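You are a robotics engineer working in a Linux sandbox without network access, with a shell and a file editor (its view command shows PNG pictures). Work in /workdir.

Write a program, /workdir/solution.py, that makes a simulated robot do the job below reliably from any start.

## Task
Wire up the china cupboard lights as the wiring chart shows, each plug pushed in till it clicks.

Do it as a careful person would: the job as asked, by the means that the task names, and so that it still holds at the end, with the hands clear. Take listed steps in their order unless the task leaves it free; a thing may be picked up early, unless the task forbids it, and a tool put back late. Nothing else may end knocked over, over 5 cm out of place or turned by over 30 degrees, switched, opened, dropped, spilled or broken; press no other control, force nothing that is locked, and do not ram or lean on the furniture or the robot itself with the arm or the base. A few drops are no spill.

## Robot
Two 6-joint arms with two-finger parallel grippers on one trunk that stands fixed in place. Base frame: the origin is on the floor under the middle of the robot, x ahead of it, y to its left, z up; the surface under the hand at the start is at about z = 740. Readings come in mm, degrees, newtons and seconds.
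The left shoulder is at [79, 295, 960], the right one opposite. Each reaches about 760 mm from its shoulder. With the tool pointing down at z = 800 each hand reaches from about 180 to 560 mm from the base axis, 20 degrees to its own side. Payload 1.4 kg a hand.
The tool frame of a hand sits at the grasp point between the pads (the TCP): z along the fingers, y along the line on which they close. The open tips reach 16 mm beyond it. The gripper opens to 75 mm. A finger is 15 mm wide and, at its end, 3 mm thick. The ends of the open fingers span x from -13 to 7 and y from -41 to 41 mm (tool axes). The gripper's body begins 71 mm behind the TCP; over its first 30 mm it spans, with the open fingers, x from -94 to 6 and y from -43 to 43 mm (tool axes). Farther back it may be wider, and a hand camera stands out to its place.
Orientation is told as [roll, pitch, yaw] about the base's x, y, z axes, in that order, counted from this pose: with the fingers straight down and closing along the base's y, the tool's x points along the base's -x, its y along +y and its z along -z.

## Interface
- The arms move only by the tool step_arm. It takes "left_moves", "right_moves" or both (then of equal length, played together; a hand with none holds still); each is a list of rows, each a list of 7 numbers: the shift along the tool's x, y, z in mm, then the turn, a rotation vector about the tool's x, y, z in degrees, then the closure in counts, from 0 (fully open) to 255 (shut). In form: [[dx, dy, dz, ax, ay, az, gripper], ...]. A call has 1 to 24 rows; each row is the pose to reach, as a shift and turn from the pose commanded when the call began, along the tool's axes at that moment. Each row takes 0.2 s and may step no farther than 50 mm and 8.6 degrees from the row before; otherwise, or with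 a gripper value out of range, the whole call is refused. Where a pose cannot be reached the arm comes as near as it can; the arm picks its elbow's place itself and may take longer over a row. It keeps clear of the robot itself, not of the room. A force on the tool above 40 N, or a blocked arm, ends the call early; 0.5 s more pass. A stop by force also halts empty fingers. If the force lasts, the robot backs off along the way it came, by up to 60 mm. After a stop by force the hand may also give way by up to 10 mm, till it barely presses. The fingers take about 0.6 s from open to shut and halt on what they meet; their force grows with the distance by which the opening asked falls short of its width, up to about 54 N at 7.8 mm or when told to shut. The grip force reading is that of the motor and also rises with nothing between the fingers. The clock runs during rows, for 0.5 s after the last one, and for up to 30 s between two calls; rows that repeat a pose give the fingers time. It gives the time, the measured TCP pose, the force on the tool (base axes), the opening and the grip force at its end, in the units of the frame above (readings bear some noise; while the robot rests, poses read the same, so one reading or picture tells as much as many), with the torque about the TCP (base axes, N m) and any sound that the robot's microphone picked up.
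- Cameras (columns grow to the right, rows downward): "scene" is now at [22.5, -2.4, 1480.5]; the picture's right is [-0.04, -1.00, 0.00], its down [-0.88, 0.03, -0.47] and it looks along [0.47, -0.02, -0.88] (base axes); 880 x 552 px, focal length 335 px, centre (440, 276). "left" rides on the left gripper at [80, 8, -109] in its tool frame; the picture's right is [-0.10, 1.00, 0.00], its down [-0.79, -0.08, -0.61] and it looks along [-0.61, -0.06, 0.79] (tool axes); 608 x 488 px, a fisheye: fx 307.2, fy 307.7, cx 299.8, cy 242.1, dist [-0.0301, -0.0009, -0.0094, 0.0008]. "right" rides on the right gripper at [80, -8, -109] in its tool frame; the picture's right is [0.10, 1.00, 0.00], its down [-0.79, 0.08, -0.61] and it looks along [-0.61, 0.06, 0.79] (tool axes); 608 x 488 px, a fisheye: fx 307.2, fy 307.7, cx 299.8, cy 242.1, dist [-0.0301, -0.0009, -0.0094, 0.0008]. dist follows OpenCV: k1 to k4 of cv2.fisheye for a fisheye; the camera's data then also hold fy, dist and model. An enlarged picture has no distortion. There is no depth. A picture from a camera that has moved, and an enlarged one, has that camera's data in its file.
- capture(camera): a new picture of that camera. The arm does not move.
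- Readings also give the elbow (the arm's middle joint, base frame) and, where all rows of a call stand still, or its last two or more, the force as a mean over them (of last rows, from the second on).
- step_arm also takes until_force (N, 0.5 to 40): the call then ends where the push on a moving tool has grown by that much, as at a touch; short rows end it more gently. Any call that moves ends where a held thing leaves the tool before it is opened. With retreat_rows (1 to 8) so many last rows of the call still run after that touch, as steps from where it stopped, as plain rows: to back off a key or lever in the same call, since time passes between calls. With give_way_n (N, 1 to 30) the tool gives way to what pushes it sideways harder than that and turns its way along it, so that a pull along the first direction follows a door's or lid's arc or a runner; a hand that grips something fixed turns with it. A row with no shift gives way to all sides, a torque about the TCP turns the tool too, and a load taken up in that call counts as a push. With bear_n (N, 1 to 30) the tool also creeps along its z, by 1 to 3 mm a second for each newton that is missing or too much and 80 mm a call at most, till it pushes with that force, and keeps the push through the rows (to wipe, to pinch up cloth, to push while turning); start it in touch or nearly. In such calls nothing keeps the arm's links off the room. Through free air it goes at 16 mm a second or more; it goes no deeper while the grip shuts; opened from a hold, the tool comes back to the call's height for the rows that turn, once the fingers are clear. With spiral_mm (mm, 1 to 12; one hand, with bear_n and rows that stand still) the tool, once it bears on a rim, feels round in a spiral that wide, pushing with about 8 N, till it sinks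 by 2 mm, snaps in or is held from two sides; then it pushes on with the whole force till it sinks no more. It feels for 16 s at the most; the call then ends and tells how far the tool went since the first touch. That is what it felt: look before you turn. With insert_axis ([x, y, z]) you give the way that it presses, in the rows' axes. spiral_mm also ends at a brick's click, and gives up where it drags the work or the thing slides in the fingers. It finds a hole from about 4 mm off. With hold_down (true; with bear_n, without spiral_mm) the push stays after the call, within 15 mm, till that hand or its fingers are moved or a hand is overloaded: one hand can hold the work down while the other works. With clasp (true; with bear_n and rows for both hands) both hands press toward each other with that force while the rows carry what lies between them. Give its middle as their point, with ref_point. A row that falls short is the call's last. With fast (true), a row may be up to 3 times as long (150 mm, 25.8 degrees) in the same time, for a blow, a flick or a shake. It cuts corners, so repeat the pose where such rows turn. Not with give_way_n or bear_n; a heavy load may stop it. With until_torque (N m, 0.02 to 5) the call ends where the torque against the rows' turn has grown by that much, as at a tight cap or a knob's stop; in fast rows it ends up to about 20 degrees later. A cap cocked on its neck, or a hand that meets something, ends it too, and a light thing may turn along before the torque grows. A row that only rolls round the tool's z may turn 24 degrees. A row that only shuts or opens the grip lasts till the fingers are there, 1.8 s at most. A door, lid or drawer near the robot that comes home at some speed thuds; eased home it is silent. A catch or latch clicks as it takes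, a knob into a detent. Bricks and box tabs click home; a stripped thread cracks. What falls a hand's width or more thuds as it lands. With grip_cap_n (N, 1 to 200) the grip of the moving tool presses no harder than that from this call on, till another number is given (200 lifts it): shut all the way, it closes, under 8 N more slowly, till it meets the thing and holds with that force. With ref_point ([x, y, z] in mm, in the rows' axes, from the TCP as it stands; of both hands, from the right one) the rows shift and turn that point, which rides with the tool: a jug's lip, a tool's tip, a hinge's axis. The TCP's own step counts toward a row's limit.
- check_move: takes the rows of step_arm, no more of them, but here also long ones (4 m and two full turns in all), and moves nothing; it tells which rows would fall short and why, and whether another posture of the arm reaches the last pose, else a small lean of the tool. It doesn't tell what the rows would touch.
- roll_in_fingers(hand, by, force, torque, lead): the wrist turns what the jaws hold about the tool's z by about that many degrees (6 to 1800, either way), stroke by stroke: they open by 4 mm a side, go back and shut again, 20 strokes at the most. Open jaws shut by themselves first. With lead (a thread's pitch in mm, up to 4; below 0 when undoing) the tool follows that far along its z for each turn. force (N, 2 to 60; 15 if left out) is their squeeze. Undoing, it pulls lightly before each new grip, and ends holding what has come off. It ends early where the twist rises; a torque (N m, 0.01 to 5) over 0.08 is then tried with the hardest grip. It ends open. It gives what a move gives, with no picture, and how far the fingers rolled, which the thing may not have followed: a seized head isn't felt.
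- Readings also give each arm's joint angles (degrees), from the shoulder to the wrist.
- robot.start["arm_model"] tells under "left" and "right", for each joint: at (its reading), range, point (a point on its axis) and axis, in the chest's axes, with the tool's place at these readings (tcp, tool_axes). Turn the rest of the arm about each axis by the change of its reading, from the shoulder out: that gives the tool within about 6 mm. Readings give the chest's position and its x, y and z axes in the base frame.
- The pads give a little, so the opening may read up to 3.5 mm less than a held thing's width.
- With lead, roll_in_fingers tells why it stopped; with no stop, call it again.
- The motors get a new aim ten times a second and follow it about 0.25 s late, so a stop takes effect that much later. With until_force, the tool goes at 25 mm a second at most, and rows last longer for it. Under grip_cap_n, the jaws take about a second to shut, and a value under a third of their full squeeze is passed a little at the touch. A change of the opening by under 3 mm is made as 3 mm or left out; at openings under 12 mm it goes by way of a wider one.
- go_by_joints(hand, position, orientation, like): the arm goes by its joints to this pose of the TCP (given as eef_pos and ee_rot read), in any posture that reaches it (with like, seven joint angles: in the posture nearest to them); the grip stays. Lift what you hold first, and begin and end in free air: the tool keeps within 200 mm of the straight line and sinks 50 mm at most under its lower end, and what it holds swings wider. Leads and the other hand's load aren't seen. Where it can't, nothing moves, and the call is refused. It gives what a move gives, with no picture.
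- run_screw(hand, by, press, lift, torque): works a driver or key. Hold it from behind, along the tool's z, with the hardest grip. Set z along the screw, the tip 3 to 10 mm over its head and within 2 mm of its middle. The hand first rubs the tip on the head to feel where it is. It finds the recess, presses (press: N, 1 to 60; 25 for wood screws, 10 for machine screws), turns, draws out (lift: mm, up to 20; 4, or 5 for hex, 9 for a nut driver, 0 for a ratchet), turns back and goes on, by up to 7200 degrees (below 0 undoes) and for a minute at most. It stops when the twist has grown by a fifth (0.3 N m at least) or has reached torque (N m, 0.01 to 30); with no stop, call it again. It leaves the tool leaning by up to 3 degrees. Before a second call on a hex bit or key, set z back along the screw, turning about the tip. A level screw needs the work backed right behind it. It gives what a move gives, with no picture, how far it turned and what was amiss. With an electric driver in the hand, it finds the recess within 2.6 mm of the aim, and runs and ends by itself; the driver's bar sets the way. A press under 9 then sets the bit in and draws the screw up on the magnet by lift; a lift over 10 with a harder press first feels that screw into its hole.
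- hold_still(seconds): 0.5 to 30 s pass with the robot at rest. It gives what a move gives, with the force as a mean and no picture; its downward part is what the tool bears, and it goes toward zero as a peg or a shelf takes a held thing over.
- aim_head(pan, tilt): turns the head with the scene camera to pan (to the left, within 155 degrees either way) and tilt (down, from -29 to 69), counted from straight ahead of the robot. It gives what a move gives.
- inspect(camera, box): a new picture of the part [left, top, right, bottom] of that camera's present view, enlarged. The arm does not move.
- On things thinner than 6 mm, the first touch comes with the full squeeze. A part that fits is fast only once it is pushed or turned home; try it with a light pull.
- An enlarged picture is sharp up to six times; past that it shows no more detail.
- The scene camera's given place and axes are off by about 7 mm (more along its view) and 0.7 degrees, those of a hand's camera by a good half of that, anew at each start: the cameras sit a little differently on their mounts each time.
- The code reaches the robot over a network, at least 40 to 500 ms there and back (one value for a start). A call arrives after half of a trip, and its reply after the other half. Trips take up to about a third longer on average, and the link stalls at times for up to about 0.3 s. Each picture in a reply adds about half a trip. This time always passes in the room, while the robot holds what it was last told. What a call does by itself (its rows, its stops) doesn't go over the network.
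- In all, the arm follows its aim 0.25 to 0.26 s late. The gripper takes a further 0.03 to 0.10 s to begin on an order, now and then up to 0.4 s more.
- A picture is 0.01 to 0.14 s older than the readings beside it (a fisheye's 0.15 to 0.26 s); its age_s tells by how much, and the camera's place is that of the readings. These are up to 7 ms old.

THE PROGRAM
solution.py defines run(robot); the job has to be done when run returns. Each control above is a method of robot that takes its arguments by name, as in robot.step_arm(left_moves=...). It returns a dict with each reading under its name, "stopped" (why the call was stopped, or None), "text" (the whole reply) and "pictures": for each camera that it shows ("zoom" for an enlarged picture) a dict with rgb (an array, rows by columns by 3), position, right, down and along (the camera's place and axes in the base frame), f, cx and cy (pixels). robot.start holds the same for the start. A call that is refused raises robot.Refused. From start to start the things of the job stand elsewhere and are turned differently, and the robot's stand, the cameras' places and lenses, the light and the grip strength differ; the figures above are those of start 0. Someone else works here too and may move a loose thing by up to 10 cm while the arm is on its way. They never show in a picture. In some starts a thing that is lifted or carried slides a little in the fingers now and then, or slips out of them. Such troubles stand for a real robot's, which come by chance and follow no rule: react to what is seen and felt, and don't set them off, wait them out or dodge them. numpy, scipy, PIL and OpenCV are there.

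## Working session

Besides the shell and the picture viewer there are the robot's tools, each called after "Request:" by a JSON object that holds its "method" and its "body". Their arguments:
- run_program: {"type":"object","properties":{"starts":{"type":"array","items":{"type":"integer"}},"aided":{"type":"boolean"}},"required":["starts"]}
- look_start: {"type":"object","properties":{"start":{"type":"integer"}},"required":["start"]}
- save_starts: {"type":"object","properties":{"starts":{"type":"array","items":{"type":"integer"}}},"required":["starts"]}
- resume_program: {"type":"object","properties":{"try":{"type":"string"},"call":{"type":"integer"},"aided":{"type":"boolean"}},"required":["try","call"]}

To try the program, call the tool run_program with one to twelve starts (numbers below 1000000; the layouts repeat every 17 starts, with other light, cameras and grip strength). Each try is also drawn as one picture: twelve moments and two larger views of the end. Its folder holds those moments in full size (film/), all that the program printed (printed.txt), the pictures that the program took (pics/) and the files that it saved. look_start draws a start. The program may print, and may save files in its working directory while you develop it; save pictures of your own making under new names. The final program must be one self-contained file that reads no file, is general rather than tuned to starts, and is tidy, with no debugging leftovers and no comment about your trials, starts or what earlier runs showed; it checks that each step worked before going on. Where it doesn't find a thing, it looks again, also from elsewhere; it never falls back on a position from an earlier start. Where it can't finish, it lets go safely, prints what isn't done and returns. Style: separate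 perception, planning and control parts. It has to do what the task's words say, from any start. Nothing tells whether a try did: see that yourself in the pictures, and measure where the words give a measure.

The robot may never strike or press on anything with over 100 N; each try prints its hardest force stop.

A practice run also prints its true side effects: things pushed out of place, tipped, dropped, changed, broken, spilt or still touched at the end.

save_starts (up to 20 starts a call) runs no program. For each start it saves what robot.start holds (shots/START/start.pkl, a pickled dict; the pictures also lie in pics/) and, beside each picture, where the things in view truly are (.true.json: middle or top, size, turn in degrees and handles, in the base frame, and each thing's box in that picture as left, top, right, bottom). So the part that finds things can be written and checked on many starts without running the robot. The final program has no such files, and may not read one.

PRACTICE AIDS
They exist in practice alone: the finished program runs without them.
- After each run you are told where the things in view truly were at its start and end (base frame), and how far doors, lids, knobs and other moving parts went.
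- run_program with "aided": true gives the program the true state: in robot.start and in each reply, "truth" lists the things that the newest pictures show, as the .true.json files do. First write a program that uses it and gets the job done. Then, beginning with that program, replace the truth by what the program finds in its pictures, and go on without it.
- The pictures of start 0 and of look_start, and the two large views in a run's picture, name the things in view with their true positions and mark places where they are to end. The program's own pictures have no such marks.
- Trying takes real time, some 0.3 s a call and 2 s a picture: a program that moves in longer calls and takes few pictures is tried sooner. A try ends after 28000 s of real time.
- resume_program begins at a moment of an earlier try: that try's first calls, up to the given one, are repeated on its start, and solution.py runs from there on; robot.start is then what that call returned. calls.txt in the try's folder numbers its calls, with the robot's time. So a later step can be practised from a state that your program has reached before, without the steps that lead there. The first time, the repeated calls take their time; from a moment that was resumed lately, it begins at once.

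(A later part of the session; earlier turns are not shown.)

```bash
cd /workdir && sed -n 400,880p solution.py
```

```text
        lighter = logs[..., 0] - level / weight

        self.table = np.zeros(plain.shape, np.uint8)
        labels, count = ndimage.label(ndimage.binary_closing(ndimage.binary_opening(plain, disc(2)), disc(5)))
        if count:
            top = np.argwhere(labels == np.argmax(np.bincount(labels.ravel())[1:]) + 1)
            cv2.fillConvexPoly(self.table, cv2.convexHull(top[:, ::-1].astype(np.int32)), 1)

        neutral = ramp(blueness, -0.95, -0.8) * ramp(greenness, -0.16, -0.1)
        self.masks = {"red": ramp(-greenness - blueness / 2 + 0.35 * self.table, 0.8, 1.15),
                      "blue": ramp(blueness, 0.25, 0.65),
                      "white": ramp(lighter, 0.08, 0.3) * ramp(-blueness, 0.08, 0.2) * neutral}
        self.masks = {colour: (mask * self.seen).astype(np.float32) for colour, mask in self.masks.items()}
        self.pins = (ramp(-lighter, 0.0, 0.3) * ramp(-blueness, 0.08, 0.25) * self.seen).astype(np.float32)
        self.things = np.maximum.reduce(list(self.masks.values()))

    def apparent(self, point):
        """Where a point above or below the view's plane appears in it."""
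        ray = point - self.camera.p
        return self.camera.p + ray * (PLUG_RADIUS - self.camera.p[2]) / ray[2]

    def at(self, image, points):
        """Values of a map at points of the table; nought outside it."""
        places = np.moveaxis(np.asarray(points)[..., :2] - self.corner, -1, 0)
        return ndimage.map_coordinates(image, places, order=1, output=np.float32)

    def plugs(self, colour):
        """The plugs of a colour, best first: thick spots of it that have a plug's outline."""
        mask = self.masks[colour]
        thick = cv2.filter2D(mask, -1, disc(5.5) / disc(5.5).sum(), borderType=cv2.BORDER_CONSTANT)
        thick *= self.table
        found = []
        while thick.max() > 0.7 and len(found) < 40:
            spot = np.unravel_index(np.argmax(thick), thick.shape)
            plug = self._fit_plug(colour, np.array([*(spot + self.corner), PLUG_RADIUS]))
            found.append(plug)
            cv2.circle(thick, (int(spot[1]), int(spot[0])), 9, 0, -1)
        kept = []
        for plug in sorted(found, key=lambda p: -p.score):
            if plug.score > 0.5 and all(np.linalg.norm(plug.middle - k.middle) > 10 and not
                                        (abs(np.cross(heading(k.yaw), plug.middle - k.middle)[2]) < 7
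                                         and np.linalg.norm(plug.middle - k.middle) < 27) for k in kept):
                kept.append(plug)
        return kept

    def _fit_plug(self, colour, spot):
        half, reach = 46, 13
        slant = tuple(np.round((spot - self.camera.p)[:2] / (self.camera.p[2] - PLUG_RADIUS), 1))
        offsets = np.moveaxis(np.mgrid[-half:half + 1, -half:half + 1], 0, -1)
        colour_patch, pin_patch, seen = (self.at(image, spot[:2] + offsets) for image in
                                         (self.masks[colour], self.pins, self.seen.astype(np.float32)))
        colour_patch += 0.35 * (1 - seen)

        def best_at(yaw):
            body, pin = plug_drawing(yaw % 360, slant, half - reach)
            response = (cv2.matchTemplate(colour_patch, body, cv2.TM_CCORR)
                        + cv2.matchTemplate(pin_patch, pin, cv2.TM_CCORR))
            score, column, row = (peaks(response, 1, 0.0) or [(0.0, reach, reach)])[0]
            return score, yaw, row, column

        coarse = max(best_at(yaw) for yaw in range(0, 360, 12))
        score, yaw, row, column = max(best_at(coarse[1] + change) for change in range(-8, 9, 2))
        return Plug(colour, spot + [row - reach, column - reach, 0.0], wrap(yaw), score)


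def ramp(value, start, full):
    return np.clip((value - start) / (full - start), 0, 1)


def disc(radius):
    n = int(radius)
    return (np.hypot(*np.mgrid[-n:n + 1, -n:n + 1]) <= radius).astype(np.float32)


@lru_cache(maxsize=4000)
def plug_drawing(yaw, slant, half):
    """Weights that answer to a lying plug's colour and to its pin in a top view taken along this slant."""
    axis = heading(yaw)
    angles = np.linspace(0, 2 * np.pi, 24, endpoint=False)[:, None]
    ring = np.cos(angles) * np.cross(Z, axis) + np.sin(angles) * Z

    def solid(*circles):
        points = np.vstack([along * axis + radius * ring for along, radius in circles])
        flat = (points[:, :2] + points[:, 2:] * np.array(slant) + half + 0.5) * 4 - 0.5
        canvas = np.zeros((8 * half + 4,) * 2, np.uint8)
        cv2.fillConvexPoly(canvas, cv2.convexHull(np.round(flat[:, ::-1]).astype(np.int32)), 1)
        return cv2.resize(canvas.astype(np.float32), None, fx=0.25, fy=0.25, interpolation=cv2.INTER_AREA)

    end = PLUG_LENGTH / 2
    body = solid((-end, PLUG_RADIUS), (end, PLUG_RADIUS))
    sleeve = np.maximum(solid((-end, SLEEVE_RADII[0]), (-end - SLEEVE_LENGTH, SLEEVE_RADII[1])) - body, 0)
    cord = solid((-end, CORD_RADIUS + 2), (-end - SLEEVE_LENGTH - 12, CORD_RADIUS + 2))
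    pin = np.maximum(solid((end, PIN_RADIUS), (end + PIN_LENGTH - 1, PIN_RADIUS)) - body, 0)
    around = cv2.dilate(np.maximum(body + sleeve, pin), disc(4.5).astype(np.uint8)) - np.maximum(body + sleeve, cord)
    around = np.maximum(around, 0)
    weights = 0.8 * body / body.sum() + 0.2 * sleeve / max(sleeve.sum(), 10) - 0.9 * around / around.sum()
    return weights.astype(np.float32), (0.12 * pin / max(pin.sum(), 15)).astype(np.float32)


Cord = namedtuple("Cord", "cost path")
TRACE_STEP, TRACE_BENDS, TRACE_BEAM = 4.0, np.array([-24.0, -15, -9, -4, 0, 4, 9, 15, 24]), 350


def trace_cords(view, plug, others):
    """Follow a plug's cord through a top view: the smoothest way, of a cord's length, to each other plug."""
    own = cv2.GaussianBlur(view.masks[plug.colour], (0, 0), 1.1)
    foreign = np.maximum.reduce([mask for colour, mask in view.masks.items() if colour != plug.colour])
    likely = np.maximum.reduce([np.minimum(own / 0.85, 1), 0.6 * cv2.dilate(foreign, disc(1.5)), 0.4 * ~view.seen])
    tails = np.array([view.apparent(other.tail)[:2] for other in others])
    places, yaws = view.apparent(plug.tail)[None, :2], np.array([plug.yaw + 180.0])
    bends, costs, history, best = np.zeros(1), np.zeros(1), [], [(np.inf, 0, 0)] * len(others)
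    for step in range(1, int(1.2 * CORD_LENGTH / TRACE_STEP)):
        parent, bend = np.repeat(np.arange(len(costs)), len(TRACE_BENDS)), np.tile(TRACE_BENDS, len(costs))
        yaws = yaws[parent] + bend
        stride = TRACE_STEP * np.stack([np.cos(np.radians(yaws)), np.sin(np.radians(yaws))], axis=1)
        places = places[parent] + stride
        costs = (costs[parent] + 2 - view.at(likely, places) - view.at(likely, places - stride / 2)
                 + (bend / 30) ** 2 + ((bend - bends[parent]) / 24) ** 2)
        order = np.argsort(costs)
        cells = np.round(np.c_[places / 2, yaws % 360 / 8][order]) @ [1e6, 1e3, 1]
        keep = order[np.sort(np.unique(cells, return_index=True)[1])[:TRACE_BEAM]]
        places, yaws, bends, costs = places[keep], yaws[keep], bend[keep], costs[keep]
        history.append((places, parent[keep]))
        for k, other in enumerate(others):
            length = CORD_LENGTH - 14 * sum(end.socket is not None for end in (plug, other))
            total = (costs + ((places - tails[k]) ** 2).sum(axis=1) / 12 + (wrap(yaws - other.yaw) / 22) ** 2
                     + ((step * TRACE_STEP - length) / 13) ** 2)
            best[k] = min(best[k], (total.min(), step, total.argmin()))
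    cords = []
    for cost, step, index in best:
        path = []
        for places, parent in history[step - 1::-1]:
            path.append(places[index])
            index = parent[index]
        cords.append(Cord(float(cost), np.array(path[::-1])))
    return cords


def match_cord(view, lead, place, reach):
    """The shift that lays a lead's line on its colour in another view, best near this place; None if none does."""
    shifts = np.moveaxis(np.mgrid[-reach:reach + 1, -reach:reach + 1], 0, -1).reshape(-1, 2)
    points = lead.line[::3] + shifts[:, None]
    shown, seen = view.at(view.masks[lead.colour], points), view.at(view.seen.astype(np.float32), points)
    near = np.exp(-(np.linalg.norm(lead.line[::3] - place[:2], axis=1) / 35) ** 2) + 0.1
    scores = shown @ near / np.maximum(seen @ near, 0.3 * near.sum())
    return np.r_[shifts[scores.argmax()], 0.0] if scores.max() > 0.45 else None


# ======================================================================================
# Perception: the hand's own fingers, and the plug between them
# ======================================================================================

FINGERTIP = np.array([8.3, 1.7, 13.0])
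FINGER_PARTS = (
    [(x, y, 18) for x in (7, -6) for y in (0, 4.5)] + [(10, 0, -10), (8, 10, -6), (-22, 0, -3), (-20, 6, -3)],
    [(10, 0, -10), (8, 10, -6), (-22, 0, -3), (14, 0, -66), (12, 28, -57), (12, 28, -70),
     (-60, 0, -47), (-84, 20, -58)],
)
PALM = [(x, y, z) for x, z in ((14, -66), (14, -110), (-95, -58), (-95, -110)) for y in (-58, 58)]


def hand_mask(picture, mount, opening):
    """Where the hand hides the room in its own camera's picture; mount is the camera's pose on the tool."""
    mask = np.zeros(picture.rgb.shape[:2], np.uint8)
    parts = [(np.array(part) + [0, opening / 2 - 0.4, 0]) * [1, side, 1] for part in FINGER_PARTS for side in (-1, 1)]
    for corners in parts + [np.array(PALM, float)]:
        steps = np.linspace(0, 1, 7)[:, None]
        points = np.vstack([a + steps * (b - a) for a, b in itertools.combinations(corners, 2)])
        points = mount.inverse()(points)
        pixels = picture.pixels(points[points[:, 2] > 10])
        cv2.fillConvexPoly(mask, cv2.convexHull(np.round(pixels).astype(np.int32)), 1)
    return mask.astype(np.float32)


def find_fingertips(pictures, mount, opening):
    """The camera's true pose on the tool, from the two fingertips that stay dark in all these pictures; or None."""
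    picture = pictures[0]
    brightness = cv2.GaussianBlur(np.max([p.rgb for p in pictures], axis=(0, 3)), (0, 0), 1.0)
    tips = np.array([(FINGERTIP + [0, opening / 2, 0]) * [1, side, 1] for side in (-1, 1)])
    rays = []
    for tip in tips:
        u, v = np.round(picture.pixels(mount.inverse()(tip))).astype(int)
        n = int(0.1 * picture.focal[0])
        left, top = max(u - n, 0), max(v - n, 0)
        window = brightness[top:v + 2 * n, left:u + n]
        dark, light = np.percentile(window, 3), np.median(window)
        labels, _ = ndimage.label(window < (dark + light) / 2)
        finger = labels == np.argmax(np.bincount(labels[-1], minlength=2)[1:]) + 1
        rows, columns = np.nonzero(finger)
        if light < 1.6 * dark or len(rows) < 30 or rows.min() == 0:
            return None
        end = rows <= rows.min() + 0.004 * picture.focal[0]
        if np.ptp(columns[end]) > 0.04 * picture.focal[0]:
            return None
        rays.append(mount.R @ picture.rays([left + columns[end].mean(), top + rows.min() - 0.5]))
    across = [np.eye(3) - np.outer(ray, ray) for ray in rays]
    place = np.linalg.solve(sum(across), sum(a @ tip for a, tip in zip(across, tips)))
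    return Pose(place, mount.R) if np.linalg.norm(place - mount.p) < 28 else None


PlugFit = namedtuple("PlugFit", "state support")
RIM_IN_VIEW = 7.5  # how far ahead of the TCP a held plug's middle can be with its whole rear rim in view
PLUG_SHADES = {"white": (1.0, 0.0, 0.0), "red": (0.6, -0.6, 0.0), "blue": (-0.6, 0.0, 0.6)}
FRONT_ARC = np.linspace(-62, 62, 24)
REAR_ARCS = np.r_[np.linspace(-135, -78, 14), np.linspace(78, 135, 14)]


class PlugOutline:
    """Fits the front and rear rims of a held plug to the edges in the hand camera's enlarged picture.

    A plug's state is its middle and the rise and yaw of its axis, in the frame that the camera's pose is in.
    """

    def __init__(self, picture, camera, colour):
        self.picture, self.camera = picture, camera
        self.shade = cv2.GaussianBlur(np.log(picture.rgb + 25) @ np.float32(PLUG_SHADES[colour]), (0, 0), 1.2)

    @staticmethod
    def axis(state):
        rise = np.radians(state[3])
        return np.cos(rise) * heading(state[4]) + np.sin(rise) * Z

    def rims(self, state):
        """Pixels along the two rims, and the outward directions there."""
        axis, aside = self.axis(state), self.camera.p - state[:3]
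        towards = unit(aside - axis * (aside @ axis))
        along = np.r_[np.ones_like(FRONT_ARC), -np.ones_like(REAR_ARCS)][:, None] * (PLUG_LENGTH / 2 - PLUG_CHAMFER)
        angles = np.radians(np.r_[FRONT_ARC, REAR_ARCS])[:, None] + np.array([0.0, 0.01])[:, None, None]
        radial = np.cos(angles) * towards + np.sin(angles) * np.cross(axis, towards)
        pixels, onward = self.picture.pixels(self.camera.inverse()(state[:3] + along * axis + PLUG_RADIUS * radial))
        return pixels, unit(onward - pixels) @ [[0, -1], [1, 0]]

    def search(self, states, sideways, upways):
        """The best few of these states, each also shifted across the view by up to so many pixels."""
        gx, gy = (cv2.Sobel(self.shade, -1, *order) / 8 for order in ((1, 0), (0, 1)))
        maps = []
        for angle in np.arange(24) * np.pi / 12:
            c, s = np.cos(angle), np.sin(angle)
            fall = np.maximum(-(c * gx + s * gy) - np.abs(c * gy - s * gx), 0).astype(np.float32)
            sharp = np.maximum(fall - cv2.blur(fall, (11, 11)), 0)
            spread = cv2.GaussianBlur(cv2.dilate(sharp / (sharp + 0.008), np.ones((3, 3))), (0, 0), 1.2)
            maps.append(np.pad(spread[::2, ::2], 1))
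        maps = np.array(maps)
        shifts = np.array(list(itertools.product(range(-sideways // 2, sideways // 2 + 1),
                                                 range(-upways // 2, upways // 2 + 1))))
        found = []
        for state in states:
            pixels, normals = self.rims(state)
            bins = np.round(np.arctan2(normals[:, 1], normals[:, 0]) * 12 / np.pi).astype(int) % 24
            at = np.clip(np.round(pixels / 2).astype(int) + 1 + shifts[:, None], 0, np.array(maps.shape[:0:-1]) - 1)
            scores = maps[bins, at[..., 1], at[..., 0]].mean(axis=1)
            middle = self.camera.inverse()(state[:3])
            moved = self.picture.rays(self.picture.pixels(middle) + 2 * shifts[scores.argmax()])
            swing = self.camera.R @ np.degrees(np.cross(unit(middle), moved))
            place = self.camera(moved * np.linalg.norm(middle))
            found.append((scores.max(), np.r_[place, state[3] - swing[1], state[4]]))
        return [state for _, state in sorted(found, key=lambda f: -f[0])[:5]]

    def refine(self, state, expected, spread):
        """Pull the rims on to the nearest edges, held near the expected state by its spread."""
        for reach in (8, 5, 4, 3, 3):
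            pixels, normals = self.rims(state)
            steps = np.arange(-reach - 1, reach + 1.1, 0.5)
            profile = self.picture.sample(pixels[:, None] + steps[:, None] * normals[:, None], self.shade)
            fall = np.maximum(profile[:, :-2] - profile[:, 2:], 0)
            best = np.clip(np.argmax(fall * (1 - 0.4 * (steps[1:-1] / reach) ** 2), axis=1), 1, fall.shape[1] - 2)
            a, b, c = (fall[np.arange(len(best)), best + k] for k in (-1, 0, 1))
            miss = steps[1:-1][best] + np.clip(0.25 * (a - c) / np.minimum(a - 2 * b + c, -1e-9), -0.5, 0.5)
            trust = b ** 2 / (b ** 2 + 0.012 ** 2) * self.picture.shows(pixels) * (np.abs(miss) < reach)
            jacobian = np.stack([((self.rims(state + step)[0] - pixels) * normals).sum(axis=1) / 0.02
                                 for step in 0.02 * np.eye(5)], axis=1)
            change = np.zeros(5)
            for _ in range(5):
                weight = trust / (1 + ((miss - jacobian @ change) / max(1.8, reach / 3)) ** 2)
                change = np.linalg.solve(jacobian.T @ (weight[:, None] * jacobian) + np.diag(spread ** -2.0),
                                         jacobian.T @ (weight * miss) + (expected - state) / spread ** 2)
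            state = state + change
        support = min(weight[:len(FRONT_ARC)].mean(), weight[len(FRONT_ARC):].mean())
        return PlugFit(state, float(support))

    def fit(self, expected, last):
        """The plug's pose near the expected state; it has more support where it agrees with the last one seen."""
        ray = unit(expected[:3] - self.camera.p)
        states = [expected + np.r_[depth * ray, rise, 0]
                  for depth in range(-16, 13, 4) for rise in np.arange(-14, 20, 1.2)]
        spread = np.array([10, 3, 10, 15, 3.0])
        fits = []
        for start in self.search(states, 40, 100) + [last]:
            state, support = self.refine(start, expected, spread)
            state = self.unclipped(state, expected[2])
            fits.append(PlugFit(state, support + 0.25 * np.all(np.abs(state - last) < [2, 0.5, 1, 2.5, 1.5])))
        return max(fits, key=lambda fit: fit.support)

    def unclipped(self, state, height):
        """The fingers hide the sides of a plug that sits far forward, so it seems too far off; its height tells."""
        ray = (state[:3] - self.camera.p) / (state[0] - self.camera.p[0])
        nearer = np.clip((state[2] - height) / ray[2], 0, max(state[0] - RIM_IN_VIEW, 0))
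        return state - nearer * np.r_[ray, 0.5, 0]


# ======================================================================================
# Perception: the whole table, as the head camera shows it
# ======================================================================================

SURVEY_LOW, SURVEY_HIGH = (-340, -490), (20, 570)
UNTRACED = 120.0


@dataclass(eq=False)
class Lead:
    plugs: tuple
    cord: Cord
    covers: list = field(default_factory=list)  # (lead, how far from this one's middle) for each that lies across it

    @property
    def colour(self):
        return self.plugs[0].colour

    @property
    def sockets(self):
        return {plug.socket for plug in self.plugs if plug.socket}

    @cached_property
    def line(self):
        """Points a millimetre apart along the whole lead, from one plug's front to the other's."""
        path = self.cord.path
        first, last = sorted(self.plugs, key=lambda plug: np.linalg.norm(plug.tail[:2] - path[0]))
        fronts = [(plug.middle + PLUG_LENGTH / 2 * heading(plug.yaw))[:2] for plug in (first, last)]
        corners = np.vstack([fronts[0], path, fronts[1]])
        lengths = np.r_[0, np.cumsum(np.linalg.norm(np.diff(corners, axis=0), axis=1))]
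        return np.stack([np.interp(np.arange(lengths[-1]), lengths, values) for values in corners.T], axis=1)

    @property
    def span(self):
        return self.line[:, 1].min(), self.line[:, 1].max()

    def mate(self, plug):
        return self.plugs[plug is self.plugs[0]]


class Survey:
    """The leads, each with its two plugs; filled tells the colour of the plug that was put in each socket."""

    def __init__(self, view, filled, earlier=None):
        self.view, self.filled, self.plugs, self.leads = view, [], [], []
        for colour in COLOURS:
            count = sum(link.colour == colour for link in WIRING)
            seated = [seated_plug(colour, socket) for socket in filled if filled[socket] == colour]
            loose = view.plugs(colour)
            if len(seated) + sum(plug.score > 0.7 for plug in loose) > 2 * count:
                seated = [plug for plug in seated if self.shows_seated(plug)]
            plugs = (seated + loose)[:2 * count + 1]
            leads = self._pair(plugs, earlier.leads if earlier else [])
            self.leads += sorted(leads, key=lambda lead: lead.cord.cost - UNTRACED * len(lead.sockets))[:count]
            self.filled += [plug.socket for plug in seated]
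            self.plugs += plugs
        for a, b in itertools.combinations(self.leads, 2):
            self._cross(a, b)

    def shows_seated(self, plug):
        """Whether a plug's sleeve and the start of its cord are seen where they are when it is in its socket."""
        line = np.array([self.view.apparent(plug.tail - back * X) for back in range(-2, 7)])
        shown = [self.view.at(self.view.masks[plug.colour], line + aside * Y) for aside in (-2, 0, 2)]
        hidden = 1 - self.view.at(self.view.seen.astype(np.float32), line)
        return (np.max(shown, axis=0) + hidden).mean() > 0.5

    def _cross(self, a, b):
        """Where two leads cross, the one whose colour is broken lies under the other."""
        gaps = cdist(a.line, b.line)
        labels, count = ndimage.label(gaps < 2.5, np.ones((3, 3)))
        for places in ndimage.minimum_position(gaps, labels, range(1, count + 1)):
            shown = [self.view.at(self.view.masks[lead.colour], lead.line[max(k - 5, 0):k + 6]).min()
                     for lead, k in zip((a, b), places)]
            if abs(shown[0] - shown[1]) > 0.2:
                under, over, k = (a, b, places[0]) if shown[0] < shown[1] else (b, a, places[1])
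                under.covers.append((over, abs(k - len(under.line) / 2)))

    def _pair(self, plugs, earlier):
        """Match plugs in twos by their cords; two that were a lead before and have not moved are likely to be one."""
        cords = {}
        for plug in plugs if len(plugs) > 1 else ():
            others = [other for other in plugs if other is not plug]
            for other, cord in zip(others, trace_cords(self.view, plug, others)):
                pair = frozenset((plug, other))
                cords[pair] = min(cords.get(pair, cord), cord, key=lambda c: c.cost)

        def cost(pair):
            unmoved = any(all(min(np.linalg.norm(new.middle - old.middle) for new in pair) < 15 for old in lead.plugs)
                          for lead in earlier)
            return min(cords[pair].cost, UNTRACED / 3 if unmoved else UNTRACED)

        def best(rest):
            if not rest:
                return 0.0, []
            total, leads = best(rest[1:])
            options = [(total + 0.9 * UNTRACED * rest[0].score, leads)]
            for other in rest[1:]:
                pair = frozenset((rest[0], other))
                total, leads = best([plug for plug in rest if plug not in pair])
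                options.append((total + cost(pair), leads + [Lead((rest[0], other), cords[pair])]))
            return min(options, key=lambda option: option[0])

        return best(plugs)[1]


# ======================================================================================
# Planning: what an arm can reach, and how it yields
# ======================================================================================

JOINT_STIFFNESS = np.array([80.0, 80.0, 80.0, 10.0, 10.0, 10.0])  # N m a radian, from the shoulder to the wrist
JOINT_TORQUES = np.array([20.0, 20.0, 20.0, 5.0, 5.0, 5.0])  # N m that the joints have left for pushing


class Kinematics:
    """One arm's joints, from the robot's own model of them; poses are in the base frame."""

    def __init__(self, model, chest):
        self.moving = [k for k, axis in enumerate(model["axis"]) if np.any(axis)]
        self.home = np.array(model["at"], float)[self.moving]
        self.limits = np.array(model["range"], float)[self.moving].T
        self.points = chest(np.array(model["point"])[self.moving])
        self.axes = unit(np.array(model["axis"])[self.moving]) @ chest.R.T
        self.tool = chest @ Pose(model["tcp"], Rotation.from_matrix(np.array(model["tool_axes"]).T).as_matrix())

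    def forward(self, angles):
        """The tool's pose, and its Jacobian in mm and radians for each radian of the joints."""
        moved, axes, points = Pose(np.zeros(3), np.eye(3)), [], []
        for point, axis, R in zip(self.points, self.axes, turn(self.axes * (angles - self.home)[:, None])):
            axes.append(moved.R @ axis)
            points.append(moved(point))
            moved = moved @ Pose(point - R @ point, R)
        tool = moved @ self.tool
        return tool, np.hstack([np.cross(axes, tool.p - np.array(points)), axes]).T

    def solve(self, pose, angles=None, margin=3.0):
        """Joint angles for a pose, at least margin inside their limits; None if there are none."""
        angles, weights = self.home if angles is None else angles, np.repeat([1.0, 150.0], 3)
        least = np.inf
        for attempt in range(40):
            tool, jacobian = self.forward(angles)
            miss = weights * np.r_[pose.p - tool.p, np.radians(turn_vector(pose.R @ tool.R.T))]
            size = np.linalg.norm(miss)
            if size < 0.1:
                return angles
            if attempt > 12 and size > 0.97 * least:
                break
            least, jacobian = min(least, size), weights[:, None] * jacobian
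            change = np.degrees(np.linalg.solve(jacobian.T @ jacobian + 30 * np.eye(6), jacobian.T @ miss))
            angles = np.clip(angles + change * min(1, 20 / np.abs(change).max()),
                             self.limits[0] + margin, self.limits[1] - margin)
        return None

    def torques(self, angles, force, point):
        """The joint torques with which a point of the tool, given in its own axes, pushes with a force."""
        tool, jacobian = self.forward(angles)
        return jacobian.T @ np.r_[force, np.cross(tool.R @ point, force)] / 1000

    def most_push(self, angles, direction, point):
        """The force at which a joint's torque runs out, or its command reaches the end of its range."""
        torques = self.torques(angles, direction, point)
        room = np.where(torques > 0, self.limits[1] - angles, angles - self.limits[0])
        return (np.minimum(np.radians(room) * JOINT_STIFFNESS, JOINT_TORQUES) / (np.abs(torques) + 1e-9)).min()

    def displacement(self, angles, change):
        """How the tool moves in the base frame when the joints change by so much."""
        return self.forward(angles + change)[0] @ self.forward(angles)[0].inverse()

    def leaning(self, pose, force, point, near):
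        """The command that leaves the soft joints at this pose while a point of the tool pushes with a force."""
        angles = self.solve(pose, near, 0.0)
        angles = near if angles is None else angles
        return self.displacement(angles, np.degrees(self.torques(angles, force, point) / JOINT_STIFFNESS)) @ pose


def pose_error(a, b):
    return np.r_[a.p - b.p, turn_vector(a.R @ b.R.T)]


class Calibration:
    """Learns how an arm's readings differ from its true pose in the row frame.
```

```bash
cd /workdir && sed -n 880,1380p solution.py
```

```text
    A Kalman filter holds an offset for each joint and a shift and turn of the row.  What these leave
    unexplained of the last sighting is play in the joints, and holds only until the arm moves far.
    """

    def __init__(self, kinematics, row):
        self.kinematics, self.row = kinematics, row
        self.state, self.play = np.zeros(12), np.zeros(6)
        self.cover = np.diag(np.array([1.5, 1.5, 1.5, 2.5, 2.5, 2.5, 15, 10, 8, 0.3, 0.3, 0.7]) ** 2)

    def frame(self, state):
        return Pose(state[6:9], turn(state[9:])) @ self.row.inverse()

    def explained(self, reading, angles, state):
        return self.frame(state) @ self.kinematics.displacement(angles, state[:6]) @ reading

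    def true_pose(self, reading, angles):
        pose = self.explained(reading, angles, self.state)
        return Pose(pose.p + self.play[:3], turn(self.play[3:]) @ pose.R)

    def in_base(self, pose):
        return self.frame(self.state).inverse() @ Pose(pose.p - self.play[:3], turn(-self.play[3:]) @ pose.R)

    def as_read(self, pose, angles):
        """What the readings say when the tool truly is at this pose, with the joints near these angles."""
        return self.kinematics.displacement(angles, self.state[:6]).inverse() @ self.in_base(pose)

    def learn(self, reading, angles, pose, cover):
        expected = self.explained(reading, angles, self.state)
        jacobian = np.stack([pose_error(self.explained(reading, angles, self.state + step), expected) / 0.01
                             for step in 0.01 * np.eye(12)], axis=1)
        play = np.diag(np.repeat([1.5, 0.4], 3) ** 2)
        weighed = np.linalg.inv(jacobian @ self.cover @ jacobian.T + play + cover)
        gain, miss = self.cover @ jacobian.T @ weighed, pose_error(pose, expected)
        self.state, self.cover = self.state + gain @ miss, self.cover - gain @ jacobian @ self.cover
        self.play = play @ np.linalg.solve(play + cover, pose_error(pose, self.explained(reading, angles, self.state)))


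# ======================================================================================
# Planning: grasps, and room for the hand
# ======================================================================================

WORK_PITCH = -36.0  # the fingers lean toward the units, so that the gripper's body and camera both stay clear
LEVEL = Pose(np.zeros(3), tool_rotation(0, WORK_PITCH, 0))  # the tool, in axes that are level when it plugs in
TIP_DROP = 16.8  # from the TCP down to the lowest corner of a finger
USUAL_HOLD = np.array([8.0, 0.0, -9.8, 0.0, 0.0])  # a held plug's state, in the level axes
PAD_TO_MIDDLE = 1.6  # how far behind its middle a plug is gripped
ROBOT_BODY = np.array([[-500.0, -410, 0], [168, 410, 858]])  # the box in the base frame that a hand cannot enter
UNIT_BOXES = [((0, u.middle - u.width / 2, 0), (UNIT_DEPTH, u.middle + u.width / 2, UNIT_HEIGHT))
              for u in UNITS.values()]
UNIT_BOXES += [((6, u.middle - LAMP_RADIUS, 0), (UNIT_DEPTH, u.middle + LAMP_RADIUS, LAMP_HEIGHT))
               for u in UNITS.values() if u.name == "LIGHT"]
HOVER, FULL_OPENING = 70.0, 75.0
ROLLS = (0, 10, -10, 20, -20, 30, -30, 38, -38, 42, -42, 46, -46)
MOST_PUSH = 33.0
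FINGER_EDGE = [(10, -57, 26), (8, -10, 8), (6.5, 16, 3), (-5.5, 16, 3), (-20, -2.5, 6), (-30, -17.5, 11),
               (-45, -34, 17), (-60, -47, 23), (-84, -56, 26)]  # x, z and thickness round a finger's outline

Grip = namedtuple("Grip", "pitch swing cost")  # swing: the hand's yaw less the plug's
GRIPS = [Grip(WORK_PITCH, swing, cost) for swing, cost in ((0, 0), (12, 8), (-12, 8), (24, 20), (-24, 20))]


def grasp_pose(middle, yaw, grip):
    """The tool's pose with its fingertips on the table, either side of a plug that lies there."""
    pad = 2 + 4 * grip.pitch / WORK_PITCH
    place = middle - PAD_TO_MIDDLE * heading(yaw) - pad * heading(yaw + grip.swing)
    return Pose([*place[:2], TIP_DROP], tool_rotation(0, grip.pitch, yaw + grip.swing))


def tip_in_tool(state):
    """The pose of a held plug's pin tip on the tool, x along the plug."""
    R = turn(state[4] * Z) @ turn(-state[3] * Y)
    return LEVEL.inverse() @ Pose(state[:3] + PLUG_NOSE * R[:, 0], R)


def plugging_pose(socket, state, gap, roll):
    """The tool's pose that puts a held plug's tip straight in front of a socket, the hand rolled about the plug."""
    return Pose(SOCKETS[socket] - gap * X, turn(roll * X)) @ tip_in_tool(state).inverse()


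@lru_cache(maxsize=None)
def hand_points(opening):
    edge = np.vstack([np.linspace(a, b, 6) for a, b in zip(FINGER_EDGE, FINGER_EDGE[1:])])
    fingers = [(x, side * (opening / 2 + share * thick), z)
               for x, z, thick in edge for side in (-1, 1) for share in (0, 1)]
    palm = itertools.product(np.linspace(-96, 12, 6), np.linspace(-52, 52, 5), (-62, -110))
    camera = itertools.product((40, 72, 104), (-22, 0, 22), (-104, -136))
    return np.array([*fingers, *palm, *camera])


def meets_robot(reading):
    points = reading(hand_points(FULL_OPENING))
    return bool(np.all((points > ROBOT_BODY[0]) & (points < ROBOT_BODY[1]), axis=1).any())


def clearance(pose, opening, filled=()):
    """The least distance from the hand to the units and to the plugs in these sockets."""
    points = pose(hand_points(opening))
    girth = np.array([0, PLUG_RADIUS, PLUG_RADIUS])
    boxes = UNIT_BOXES + [(SOCKETS[s] - (PLUG_LENGTH + SLEEVE_LENGTH) * X - girth, SOCKETS[s] + girth) for s in filled]
    low, high = np.array(boxes, float).transpose(1, 0, 2)[:, :, None]
    return float(np.linalg.norm(np.maximum(np.maximum(low - points, points - high), 0), axis=2).min())


def can_plug(arm, socket, state, roll, filled):
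    return (clearance(plugging_pose(socket, state, -PIN_LENGTH, roll), 20, filled) > 2
            and arm.reaches(plugging_pose(socket, state, -PIN_LENGTH - 5, roll))
            and arm.reaches(plugging_pose(socket, state, 40, roll).shifted(40 * Z)))


def choose_roll(arm, socket, state, filled):
    """The least that the hand has to lean sideways to put a plug in a socket; None if it cannot."""
    return next((roll for roll in ROLLS if can_plug(arm, socket, state, roll, filled)), None)


def push_limit(arm, socket, state, roll):
    angles = arm.posture(plugging_pose(socket, state, -PIN_LENGTH / 2, roll))
    angles = arm.angles if angles is None else angles
    return min(MOST_PUSH, arm.kinematics.most_push(angles, arm.in_base(X), tip_in_tool(state).p))


def strongest_roll(arm, socket, state, roll, filled):
    """The roll, within reach from this one, at which the wrist's joints share the load of a push best."""
    rolls = [roll]
    for way in (-1, 1):
        onward = sorted((other for other in ROLLS if way * (other - roll) > 0), key=lambda other: way * other)
        rolls += itertools.takewhile(lambda other: can_plug(arm, socket, state, other, filled), onward)
    return max(rolls, key=lambda other: push_limit(arm, socket, state, other) - abs(other - roll) / 60)


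def finger_clutter(view, plug, opening):
    """How much of other plugs and cords lies where the fingers come down and close, from 0 to 1."""
    along, aside = np.meshgrid(np.arange(-14.0, 7), np.arange(9.5, opening / 2 + 5))
    ahead, left = heading(plug.yaw), heading(plug.yaw + 90)
    strips = [view.at(view.things, plug.middle + along[..., None] * ahead + side * aside[..., None] * left)
              for side in (-1, 1)]
    return min(1.0, sum(strip.sum() for strip in strips) / 120)


def choose_opening(view, plug, grip):
    """The opening to come down with, and the clutter that it meets."""
    needed = PLUG_LENGTH * abs(np.sin(np.radians(grip.swing)))
    options = [(finger_clutter(view, plug, opening + needed), opening + needed) for opening in (30, 25, 21)]
    clutter, opening = min(options, key=lambda option: option[0] - 0.008 * option[1])
    return round(opening), clutter


# ======================================================================================
# Planning: laying the leads out, each in front of its sockets
# ======================================================================================
# A lead is moved by lifting it at the middle of its cord.  It hangs clear of the others, and when
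# it is lowered with a backward sweep it lies in a U with both plugs pointing at the units.

PLACES = sorted({link.place for link in WIRING} | {450, 320, 165, -5, -185, -360})
LOOP_HALF_WIDTH, CORD_OPENING = 70.0, 28.0
HANG_HEIGHT, HANG_LEAN = 230.0, 30.0
RISING_PATH = ((0, 0), (0.2, 45), (0.6, 100), (1, 150), (1, HANG_HEIGHT))  # the share of the way across, and z
LAYING_PATH = ((-125, HANG_HEIGHT), (-125, 150), (-160, 105), (-190, 50), (-200, 15), (-222, 6))  # x and z
DRAGGING_PATH = ((0, 0), (0.1, 35), (0.5, 35), (0.9, 35), (1, 5))
CORD_PITCHES = (0.0, -15.0)

Lift = namedtuple("Lift", "arm lead place rising crossing laying")


def cord_pose(place, pitch, yaw, lean=0.0):
    """The tool's pose with the fingers' lowest corner at this place; aloft it leans forward, to reach farther."""
    R = turn(-(lean + (HANG_LEAN - lean) * place[2] / HANG_HEIGHT) * Y) @ tool_rotation(0, pitch, yaw)
    return Pose(place - R @ [6.5 * (pitch < 0), 0, 16], R)


def laying_path(y, pitch, yaw, lean=0.0):
    return [cord_pose(np.array([x, y, z], float), pitch, yaw, lean) for x, z in LAYING_PATH]


def cord_grasps(survey, lead, best, reach, arm, failures):
    """Places to take a cord by, within reach of the best one along its line: (cost, place, yaw), cheapest first."""
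    line, options = lead.line, []
    others = np.vstack([line[:30], line[-30:]] + [other.line for other in survey.leads if other is not lead])
    for k in range(max(best - reach, 60), min(best + reach, len(line) - 60) + 1, 8):
        room = np.linalg.norm(np.vstack([others, line[:k - 60], line[k + 60:]]) - line[k], axis=1).min()
        tried = sum(0.4 + (lift.arm is arm) for lift in failures if np.linalg.norm(lift.rising[0].p[:2] - line[k]) < 14)
        cost = ((k - best) / 30) ** 2 + 3 * ramp(-room, -24, -6) + tried
        yaw = yaw_of(line[k + 12] - line[k - 12])
        options += [(cost, np.r_[line[k], 0.0], wrap(yaw + half)) for half in (0, 180)]
    return sorted(options, key=lambda option: option[0])


def drag_options(survey, lead, best, reach, arms, failures):
    """The ways to take a cord for a drag that are within reach, each as (arm, pitch, place, yaw), cheapest first."""
    options = [(cost - pitch / 15, arm, pitch, place, yaw) for arm, pitch in itertools.product(arms, CORD_PITCHES)
               for cost, place, yaw in cord_grasps(survey, lead, best, reach, arm, failures)]
    for _, arm, pitch, place, yaw in sorted(options, key=lambda option: option[0]):
        if can_hold_cord(survey, arm, cord_pose(place, pitch, yaw)):
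            yield arm, pitch, place, yaw


def can_hold_cord(survey, arm, pose):
    return clearance(pose, CORD_OPENING, survey.filled) > 8 and arm.reaches(pose.shifted(-8 * X))


def plan_drag(survey, lead, arm, pitch, place, yaw, shift, swing=0.0):
    """A low carry of a cord that shifts and turns the place where it is held; None if the arm cannot make it."""
    swing = wrap(yaw + swing) - yaw
    path = [cord_pose(place + share * shift + z * Z, pitch, yaw + share * swing) for share, z in DRAGGING_PATH]
    if all(can_hold_cord(survey, arm, pose) for pose in path[:0:-1]):
        return Lift(arm, lead, None, path[:2], path[2:-1], path[-1:])
    return None


def hanging_point(lead):
    """Where to hold a lifted lead: over a cord that is looped through it, which then drops out between its plugs."""
    outline = lead.line.astype(np.float32)
    for other, _ in lead.covers:
        inside = [point for point in other.line if cv2.pointPolygonTest(outline, point, False) > 0]
        if inside and any(over is lead for over, _ in other.covers):
            return np.r_[inside[len(inside) // 2], 0.0]
    return np.r_[lead.line.mean(axis=0), 0.0]


def rising_path(place, target, pitch, yaw):
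    """It starts leaning back a little, so that a finger beyond the table's edge does not catch on it."""
    swing = np.copysign(90, yaw) - yaw
    return [cord_pose(place + share * (target - place) + z * Z, pitch, yaw + swing * z / HANG_HEIGHT, -4.0)
            for share, z in RISING_PATH]


def lies_ready(lead, place, slack):
    left, right = sorted(lead.plugs, key=lambda plug: -plug.middle[1])
    misses = [abs((left.middle[1] + right.middle[1]) / 2 - place) / 20, abs(left.middle[1] - right.middle[1] - 55) / 28]
    misses += [max(abs(plug.middle[0] + 100) / 40, abs(plug.yaw) / 20) for plug in lead.plugs]
    return max(misses) < slack


def crowding(place, low, high):
    """The cost of laying a lead at a place beside one that takes up the row from low to high."""
    return (max(0.0, min(place + LOOP_HALF_WIDTH - low, high - place + LOOP_HALF_WIDTH)) / 28) ** 2


class Layout:
    """Finds the fewest lifts that bring a loose lead to the place of every open link."""

    def __init__(self, arms, failures):
        self.arms, self.failures, self.lifts = arms, failures, []
        self.ways = list(itertools.product(arms, CORD_PITCHES))
        self.layings = [[self._layings(arm, pitch, place) for place in PLACES] for arm, pitch in self.ways]
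        self.laying_costs = np.array([[1 - pitch / 100 if paths else np.inf for paths in row]
                                      for row, (_, pitch) in zip(self.layings, self.ways)])
        self.retaking_costs = np.array([[0 if any(self._retakes(*way, place, yaw) for yaw in paths) else np.inf
                                         for place, paths in zip(PLACES, row)]
                                        for row, way in zip(self.layings, self.ways)])

    @staticmethod
    def _layings(arm, pitch, place):
        """The paths by which an arm can lay a lead at a place, for each way round of the hand."""
        paths = {}
        for lean, yaw in itertools.product((0, -20), (90, -90)):
            path = laying_path(place, pitch, yaw, lean)
            if yaw not in paths and all(map(arm.reaches, [path[0], path[2], path[-1]])):
                paths[yaw] = path
        return paths

    @staticmethod
    def _retakes(arm, pitch, place, yaw):
        """Whether an arm can pick up a lead again that lies about where it would lay it."""
        return all(arm.reaches(laying_path(place + off, pitch, yaw + off)[-1]) for off in (-10, 10))

    def _hold(self, survey, lead, arm, pitch):
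        """The cheapest way for an arm to pick a lead up, as (cost, path)."""
        target = hanging_point(lead)
        for cost, place, yaw in cord_grasps(survey, lead, len(lead.line) // 2, 48, arm, self.failures):
            path = rising_path(place, target, pitch, yaw)
            if all(map(arm.reaches, path[::2])) and clearance(path[0], CORD_OPENING, survey.filled) > 8:
                return cost, path
        return np.inf, None

    def _drag(self, survey, lead):
        """A short drag, by the side of its loop, that brings a lead's middle within reach; None if there is none."""
        middle = lead.line[len(lead.line) // 2]
        shift = np.clip([min(LAYING_PATH[-1][0] - middle[0], -40 - lead.line[:, 0].max()),
                         np.clip(middle[1], PLACES[1], PLACES[-2]) - middle[1], 0], -90, 90)
        if np.linalg.norm(shift) < 20:
            return None
        options = drag_options(survey, lead, len(lead.line) // 2, 144, self.arms, self.failures)
        return next(filter(None, (plan_drag(survey, lead, *option, shift) for option in options)), None)

    def _search(self, survey, leads, links, holds):
        """The first lift of the cheapest plan, as the lead's and the place's index; None if it needs none.

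        The table of costs to go has an axis for each lead: its places, and last the lead as it lies now.
        """
        def along(k, values):
            return np.reshape(values, [-1 if j == k else 1 for j in range(len(leads))]).astype(np.float32)

        def pinning(lead, over, reach):
            depth = min(lead.span[1] - over.span[0], over.span[1] - lead.span[0])
            return (1.5 - reach / 160) * min(depth / 45, 1) ** 2 * unmoved.get(over, 1)

        to_go, now = np.zeros((len(PLACES) + 1,) * len(leads), np.float32), (-1,) * len(leads)
        for link in links:
            slack = 1 + 0.3 * sum(lift.place == link.place for lift in self.lifts)
            there = sum(along(k, [place == link.place for place in PLACES] + [lies_ready(lead, link.place, slack)])
                        for k, lead in enumerate(leads) if lead.colour == link.colour)
            to_go += 12 * (there == 0)
        unmoved = {lead: along(k, [0] * len(PLACES) + [1]) for k, lead in enumerate(leads)}
        loops = [(place - LOOP_HALF_WIDTH, place + LOOP_HALF_WIDTH) for place in PLACES]
        steps = {}
        for k, lead in enumerate(leads):
            pinned = unmoved[lead] * sum(pinning(lead, *cover) for cover in lead.covers)
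            taking = np.c_[self.retaking_costs, [cost for cost, _ in holds[k]]]
            for p, place in enumerate(PLACES):
                beside = [along(j, [crowding(place, *span) for span in loops + [other.span]])
                          for j, other in enumerate(leads) if j != k]
                beside += [min(crowding(place, *other.span), 3) for other in survey.leads if other not in leads]
                carrying = (taking + self.laying_costs[:, [p]]).min(axis=0)
                carrying[-1] += sum(1.5 for lift in self.lifts
                                    if lift.place == place and lift.lead.colour == lead.colour
                                    and abs(np.mean(lift.lead.span) - np.mean(lead.span)) < 40)
                steps[k, p] = along(k, carrying) + pinned + pinned ** 2, sum(beside)
        stay = to_go[now]
        for _ in range(7):
            for (k, p), (carrying, landing) in steps.items():
                np.minimum(to_go, carrying + (landing + to_go.take([p], axis=k)), out=to_go)
        totals = {(k, p): (carrying + landing + to_go.take([p], axis=k))[now]
                  for (k, p), (carrying, landing) in steps.items()}
        best = min(totals, key=totals.get, default=None)
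        return best if best and totals[best] < stay else None

    def next_lift(self, survey):
        """The next lift to make; None if all lies ready or no lift helps."""
        leads = [lead for lead in survey.leads if not lead.sockets and lead.cord.cost < UNTRACED]
        links = []
        for link in WIRING:
            spare = [lead.colour for lead in leads].count(link.colour) - [it.colour for it in links].count(link.colour)
            if spare and not set(link.sockets) & set(survey.filled):
                links.append(link)
        holds = [[self._hold(survey, lead, *way) for way in self.ways] for lead in leads]
        for lead, ways in zip(leads, holds):
            ready = any(link.colour == lead.colour and lies_ready(lead, link.place, 1) for link in links)
            drags = sum(lift.place is None and lift.lead.colour == lead.colour for lift in self.lifts)
            if not ready and drags < 4 and all(path is None for _, path in ways) and (drag := self._drag(survey, lead)):
                self.lifts.append(drag)
                return drag
        first = self._search(survey, leads, links, holds)
        if first is None:
            return None
        k, p = first
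        way = np.argmin([cost for cost, _ in holds[k]] + self.laying_costs[:, p])
        (arm, pitch), rising, paths = self.ways[way], holds[k][way][1], self.layings[way][p]
        yaw = np.copysign(90, -rising[-1].R[1, 0])
        final = yaw if yaw in paths else -yaw
        halfway = np.array([LAYING_PATH[0][0], (rising[-1].p[1] + PLACES[p]) / 2, HANG_HEIGHT])
        crossing = [cord_pose(halfway, pitch, (yaw + final) / 2), paths[final][0]]
        self.lifts.append(Lift(arm, leads[k], PLACES[p], rising, crossing, paths[final][1:]))
        return self.lifts[-1]


# ======================================================================================
# Planning: which plug goes where next
# ======================================================================================

TETHER = 200.0  # how far a plug may be laid from its seated mate, with both pointing at the units
Move = namedtuple("Move", "arm plug grip socket")


class Planner:
    """Chooses the plug to take next, the arm and the grip, and remembers what was tried."""

    def __init__(self, arms, failures):
        self.arms, self.failures, self.history, self.drags = arms, failures, [], []
        self.filled, self.pluggers = [], {}

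    def arms_for(self, socket):
        """The arms that can put a plug in a socket, each with the roll that it needs."""
        if socket not in self.pluggers:
            rolls = {arm: choose_roll(arm, socket, USUAL_HOLD, self.filled) for arm in self.arms}
            self.pluggers[socket] = {arm: abs(roll) for arm, roll in rolls.items() if roll is not None}
        return self.pluggers[socket]

    def can_grasp(self, arm, plug, grip):
        pose = grasp_pose(plug.middle, plug.yaw, grip)
        return (all(clearance(pose.shifted(rise * Z), 30, self.filled) > 3 for rise in np.linspace(0, HOVER, 8))
                and arm.reaches(pose) and arm.reaches(pose.shifted(HOVER * Z)))

    @staticmethod
    def wishes(survey):
        """Which plugs could go into which sockets next, each as (cost, lead, plug, socket)."""
        loose = [lead for lead in survey.leads if not lead.sockets]
        for turn_number, link in enumerate(WIRING):
            empty = [socket for socket in link.sockets if socket not in survey.filled]
            if len(empty) == 1:
                for lead in survey.leads:
                    if lead.sockets == set(link.sockets) - set(empty):
                        yield -200.0, lead, next(plug for plug in lead.plugs if not plug.socket), empty[0]
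            leads = [lead for lead in loose if lead.colour == link.colour]
            if len(empty) == 2 and leads:
                lead = min(leads, key=lambda lead: abs(np.mean(lead.span) - link.place))
                loose.remove(lead)
                plugs = sorted(lead.plugs, key=lambda plug: plug.middle[1])
                for plug, socket in zip(plugs, sorted(empty, key=lambda socket: SOCKETS[socket][1])):
                    yield 120.0 * turn_number + 60 * empty.index(socket), lead, plug, socket

    def next_move(self, survey):
        """A plug to put in, or a drag that frees one that lies awkwardly; None if there is neither."""
        self.filled, self.pluggers = survey.filled, {}
        options = []
        for cost, lead, plug, socket in self.wishes(survey):
            options.append((cost + 50 + 25 * self.drags.count(socket), lead, Move(None, plug, None, socket)))
            for (arm, roll), grip in itertools.product(self.arms_for(socket).items(), GRIPS):
                tried = sum(15 + 25 * (arm is move.arm and grip == move.grip) for move in self.history
                            if move.plug.colour == plug.colour and np.linalg.norm(move.plug.middle - plug.middle) < 20)
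                effort = grip.cost + roll / 3 + 100 * choose_opening(survey.view, plug, grip)[1]
                options.append((cost + effort + tried, lead, Move(arm, plug, grip, socket)))
        for _, lead, move in sorted(options, key=lambda option: option[0]):
            if move.arm and self.can_grasp(move.arm, move.plug, move.grip):
                self.history.append(move)
                return move
            if not move.arm and (drag := self.drag(survey, lead, move.plug, move.socket)):
                self.drags.append(move.socket)
                return drag
        return None

    def drag(self, survey, lead, plug, socket):
        """Take the cord just behind a plug and draw the plug to a clear spot; None if no arm can."""
        line = lead.line
        end = 0 if cdist(line[[0, -1]], [plug.middle[:2]]).argmin() == 0 else len(line)
        spots = list(itertools.islice(self.clear_spots(survey, lead, plug, socket), 25))
        options = drag_options(survey, lead, abs(end - 68), 80, self.arms, self.failures)
        for arm, pitch, place, yaw in itertools.islice(options, 12):
            k = cdist(line, [place[:2]]).argmin()
            onward = yaw_of((line[k + 12] - line[k - 12]) * np.sign(end - k))
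            for spot in spots:
                shift = (spot.middle - (abs(end - k) - PLUG_LENGTH / 2) * heading(spot.yaw) - place) * [1, 1, 0]
                if drag := plan_drag(survey, lead, arm, pitch, place, yaw, shift, spot.yaw - onward):
                    return drag
        return None

    def clear_spots(self, survey, lead, plug, socket):
        """Places where a plug would lie free for an arm that reaches its socket, best first."""
        view, mate = survey.view, lead.mate(plug)
        blocked = ((view.things > 0.4) | (view.table == 0)).astype(np.uint8)
        own = lead.line[cdist(lead.line, [mate.middle[:2]])[:, 0] > PLUG_TAIL + 10]
        for row, column in np.round(own - view.corner).astype(int).tolist():
            cv2.circle(blocked, (column, row), 5, 0, -1)
        room, options = ndimage.distance_transform_edt(1 - blocked), []
        for x, aside, yaw in itertools.product(range(-140, -79, 20), range(-240, 241, 20), (0, 30, -30, 65, -65)):
            spot = Plug(plug.colour, np.array([x, SOCKETS[socket][1] + aside, PLUG_RADIUS]), yaw)
            span = np.linalg.norm(spot.tail - mate.tail)
            free = view.at(room, spot.middle + np.arange(-20, 21, 10)[:, None] * heading(yaw)).min()
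            if span < TETHER or not mate.socket:
                options.append((abs(yaw) / 2 + 2 * max(0.0, 28 - free) + 0.03 * abs(aside)
                                + 0.2 * max(0.0, span - 110) + 0.1 * abs(x + 100), spot))
        for _, spot in sorted(options, key=lambda option: option[0]):
            if any(all(self.can_grasp(arm, spot, grip) for grip in GRIPS[1:3]) for arm in self.arms_for(socket)):
                yield spot


# ======================================================================================
# Control: the head
# ======================================================================================

ROW_SEARCH = np.array([520.0, -70.0, 740.0])  # the middle of the space, in the base frame, in which the row is sought
HEAD_VIEWS = ((0, 60), (-18, 52), (18, 52), (0, 68))  # pan and tilt


class Setback(Exception):
    """A step did not work; the job goes on from a fresh look."""


class Head:
    """Looks the table over with the scene camera."""

    def __init__(self, robot):
        self.robot, self.row, self.views = robot, Pose(ROW_SEARCH, np.eye(3)), itertools.cycle(HEAD_VIEWS)
        self.turn_elsewhere()

    def turn_elsewhere(self):
        pan, tilt = next(self.views)
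        self.robot.aim_head(pan=pan, tilt=tilt)
        self.lens, self.camera = Picture(self.robot.capture(camera="scene")["pictures"]["scene"]), None

    def photograph(self):
        """Three enlarged strips that cover the table and the units' fronts."""
        camera = self.camera or self.row.inverse() @ self.lens.stated_pose
        margin, pictures = 0 if self.camera else 70, []
        edges = np.linspace(SURVEY_LOW[1] - margin, SURVEY_HIGH[1] + margin, 4)
        for right, left in zip(edges, edges[1:]):
            corners = [(x, y, z) for x, z in ((SURVEY_LOW[0], 0), (margin, UNIT_HEIGHT + 10))
                       for y in (right - 10, left + 10)]
            pixels = self.lens.pixels(camera.inverse()(corners))
            box = np.r_[np.maximum(pixels.min(axis=0), 0), np.minimum(pixels.max(axis=0), self.lens.size)]
            reply = self.robot.inspect(camera="scene", box=box.astype(int).tolist())
            pictures.append(Picture(reply["pictures"]["zoom"]))
        return pictures

    def look(self, filled):
        for _ in range(2 * len(HEAD_VIEWS)):
            pictures = self.photograph()
            guess = self.row.inverse() @ pictures[0].stated_pose
            found = locate_camera(pictures, guess, guess.p, [60, 120, 15, 0.6, 0.6, 3], (200, 110), taken=filled)
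            if found:
                self.camera = found[0]
```

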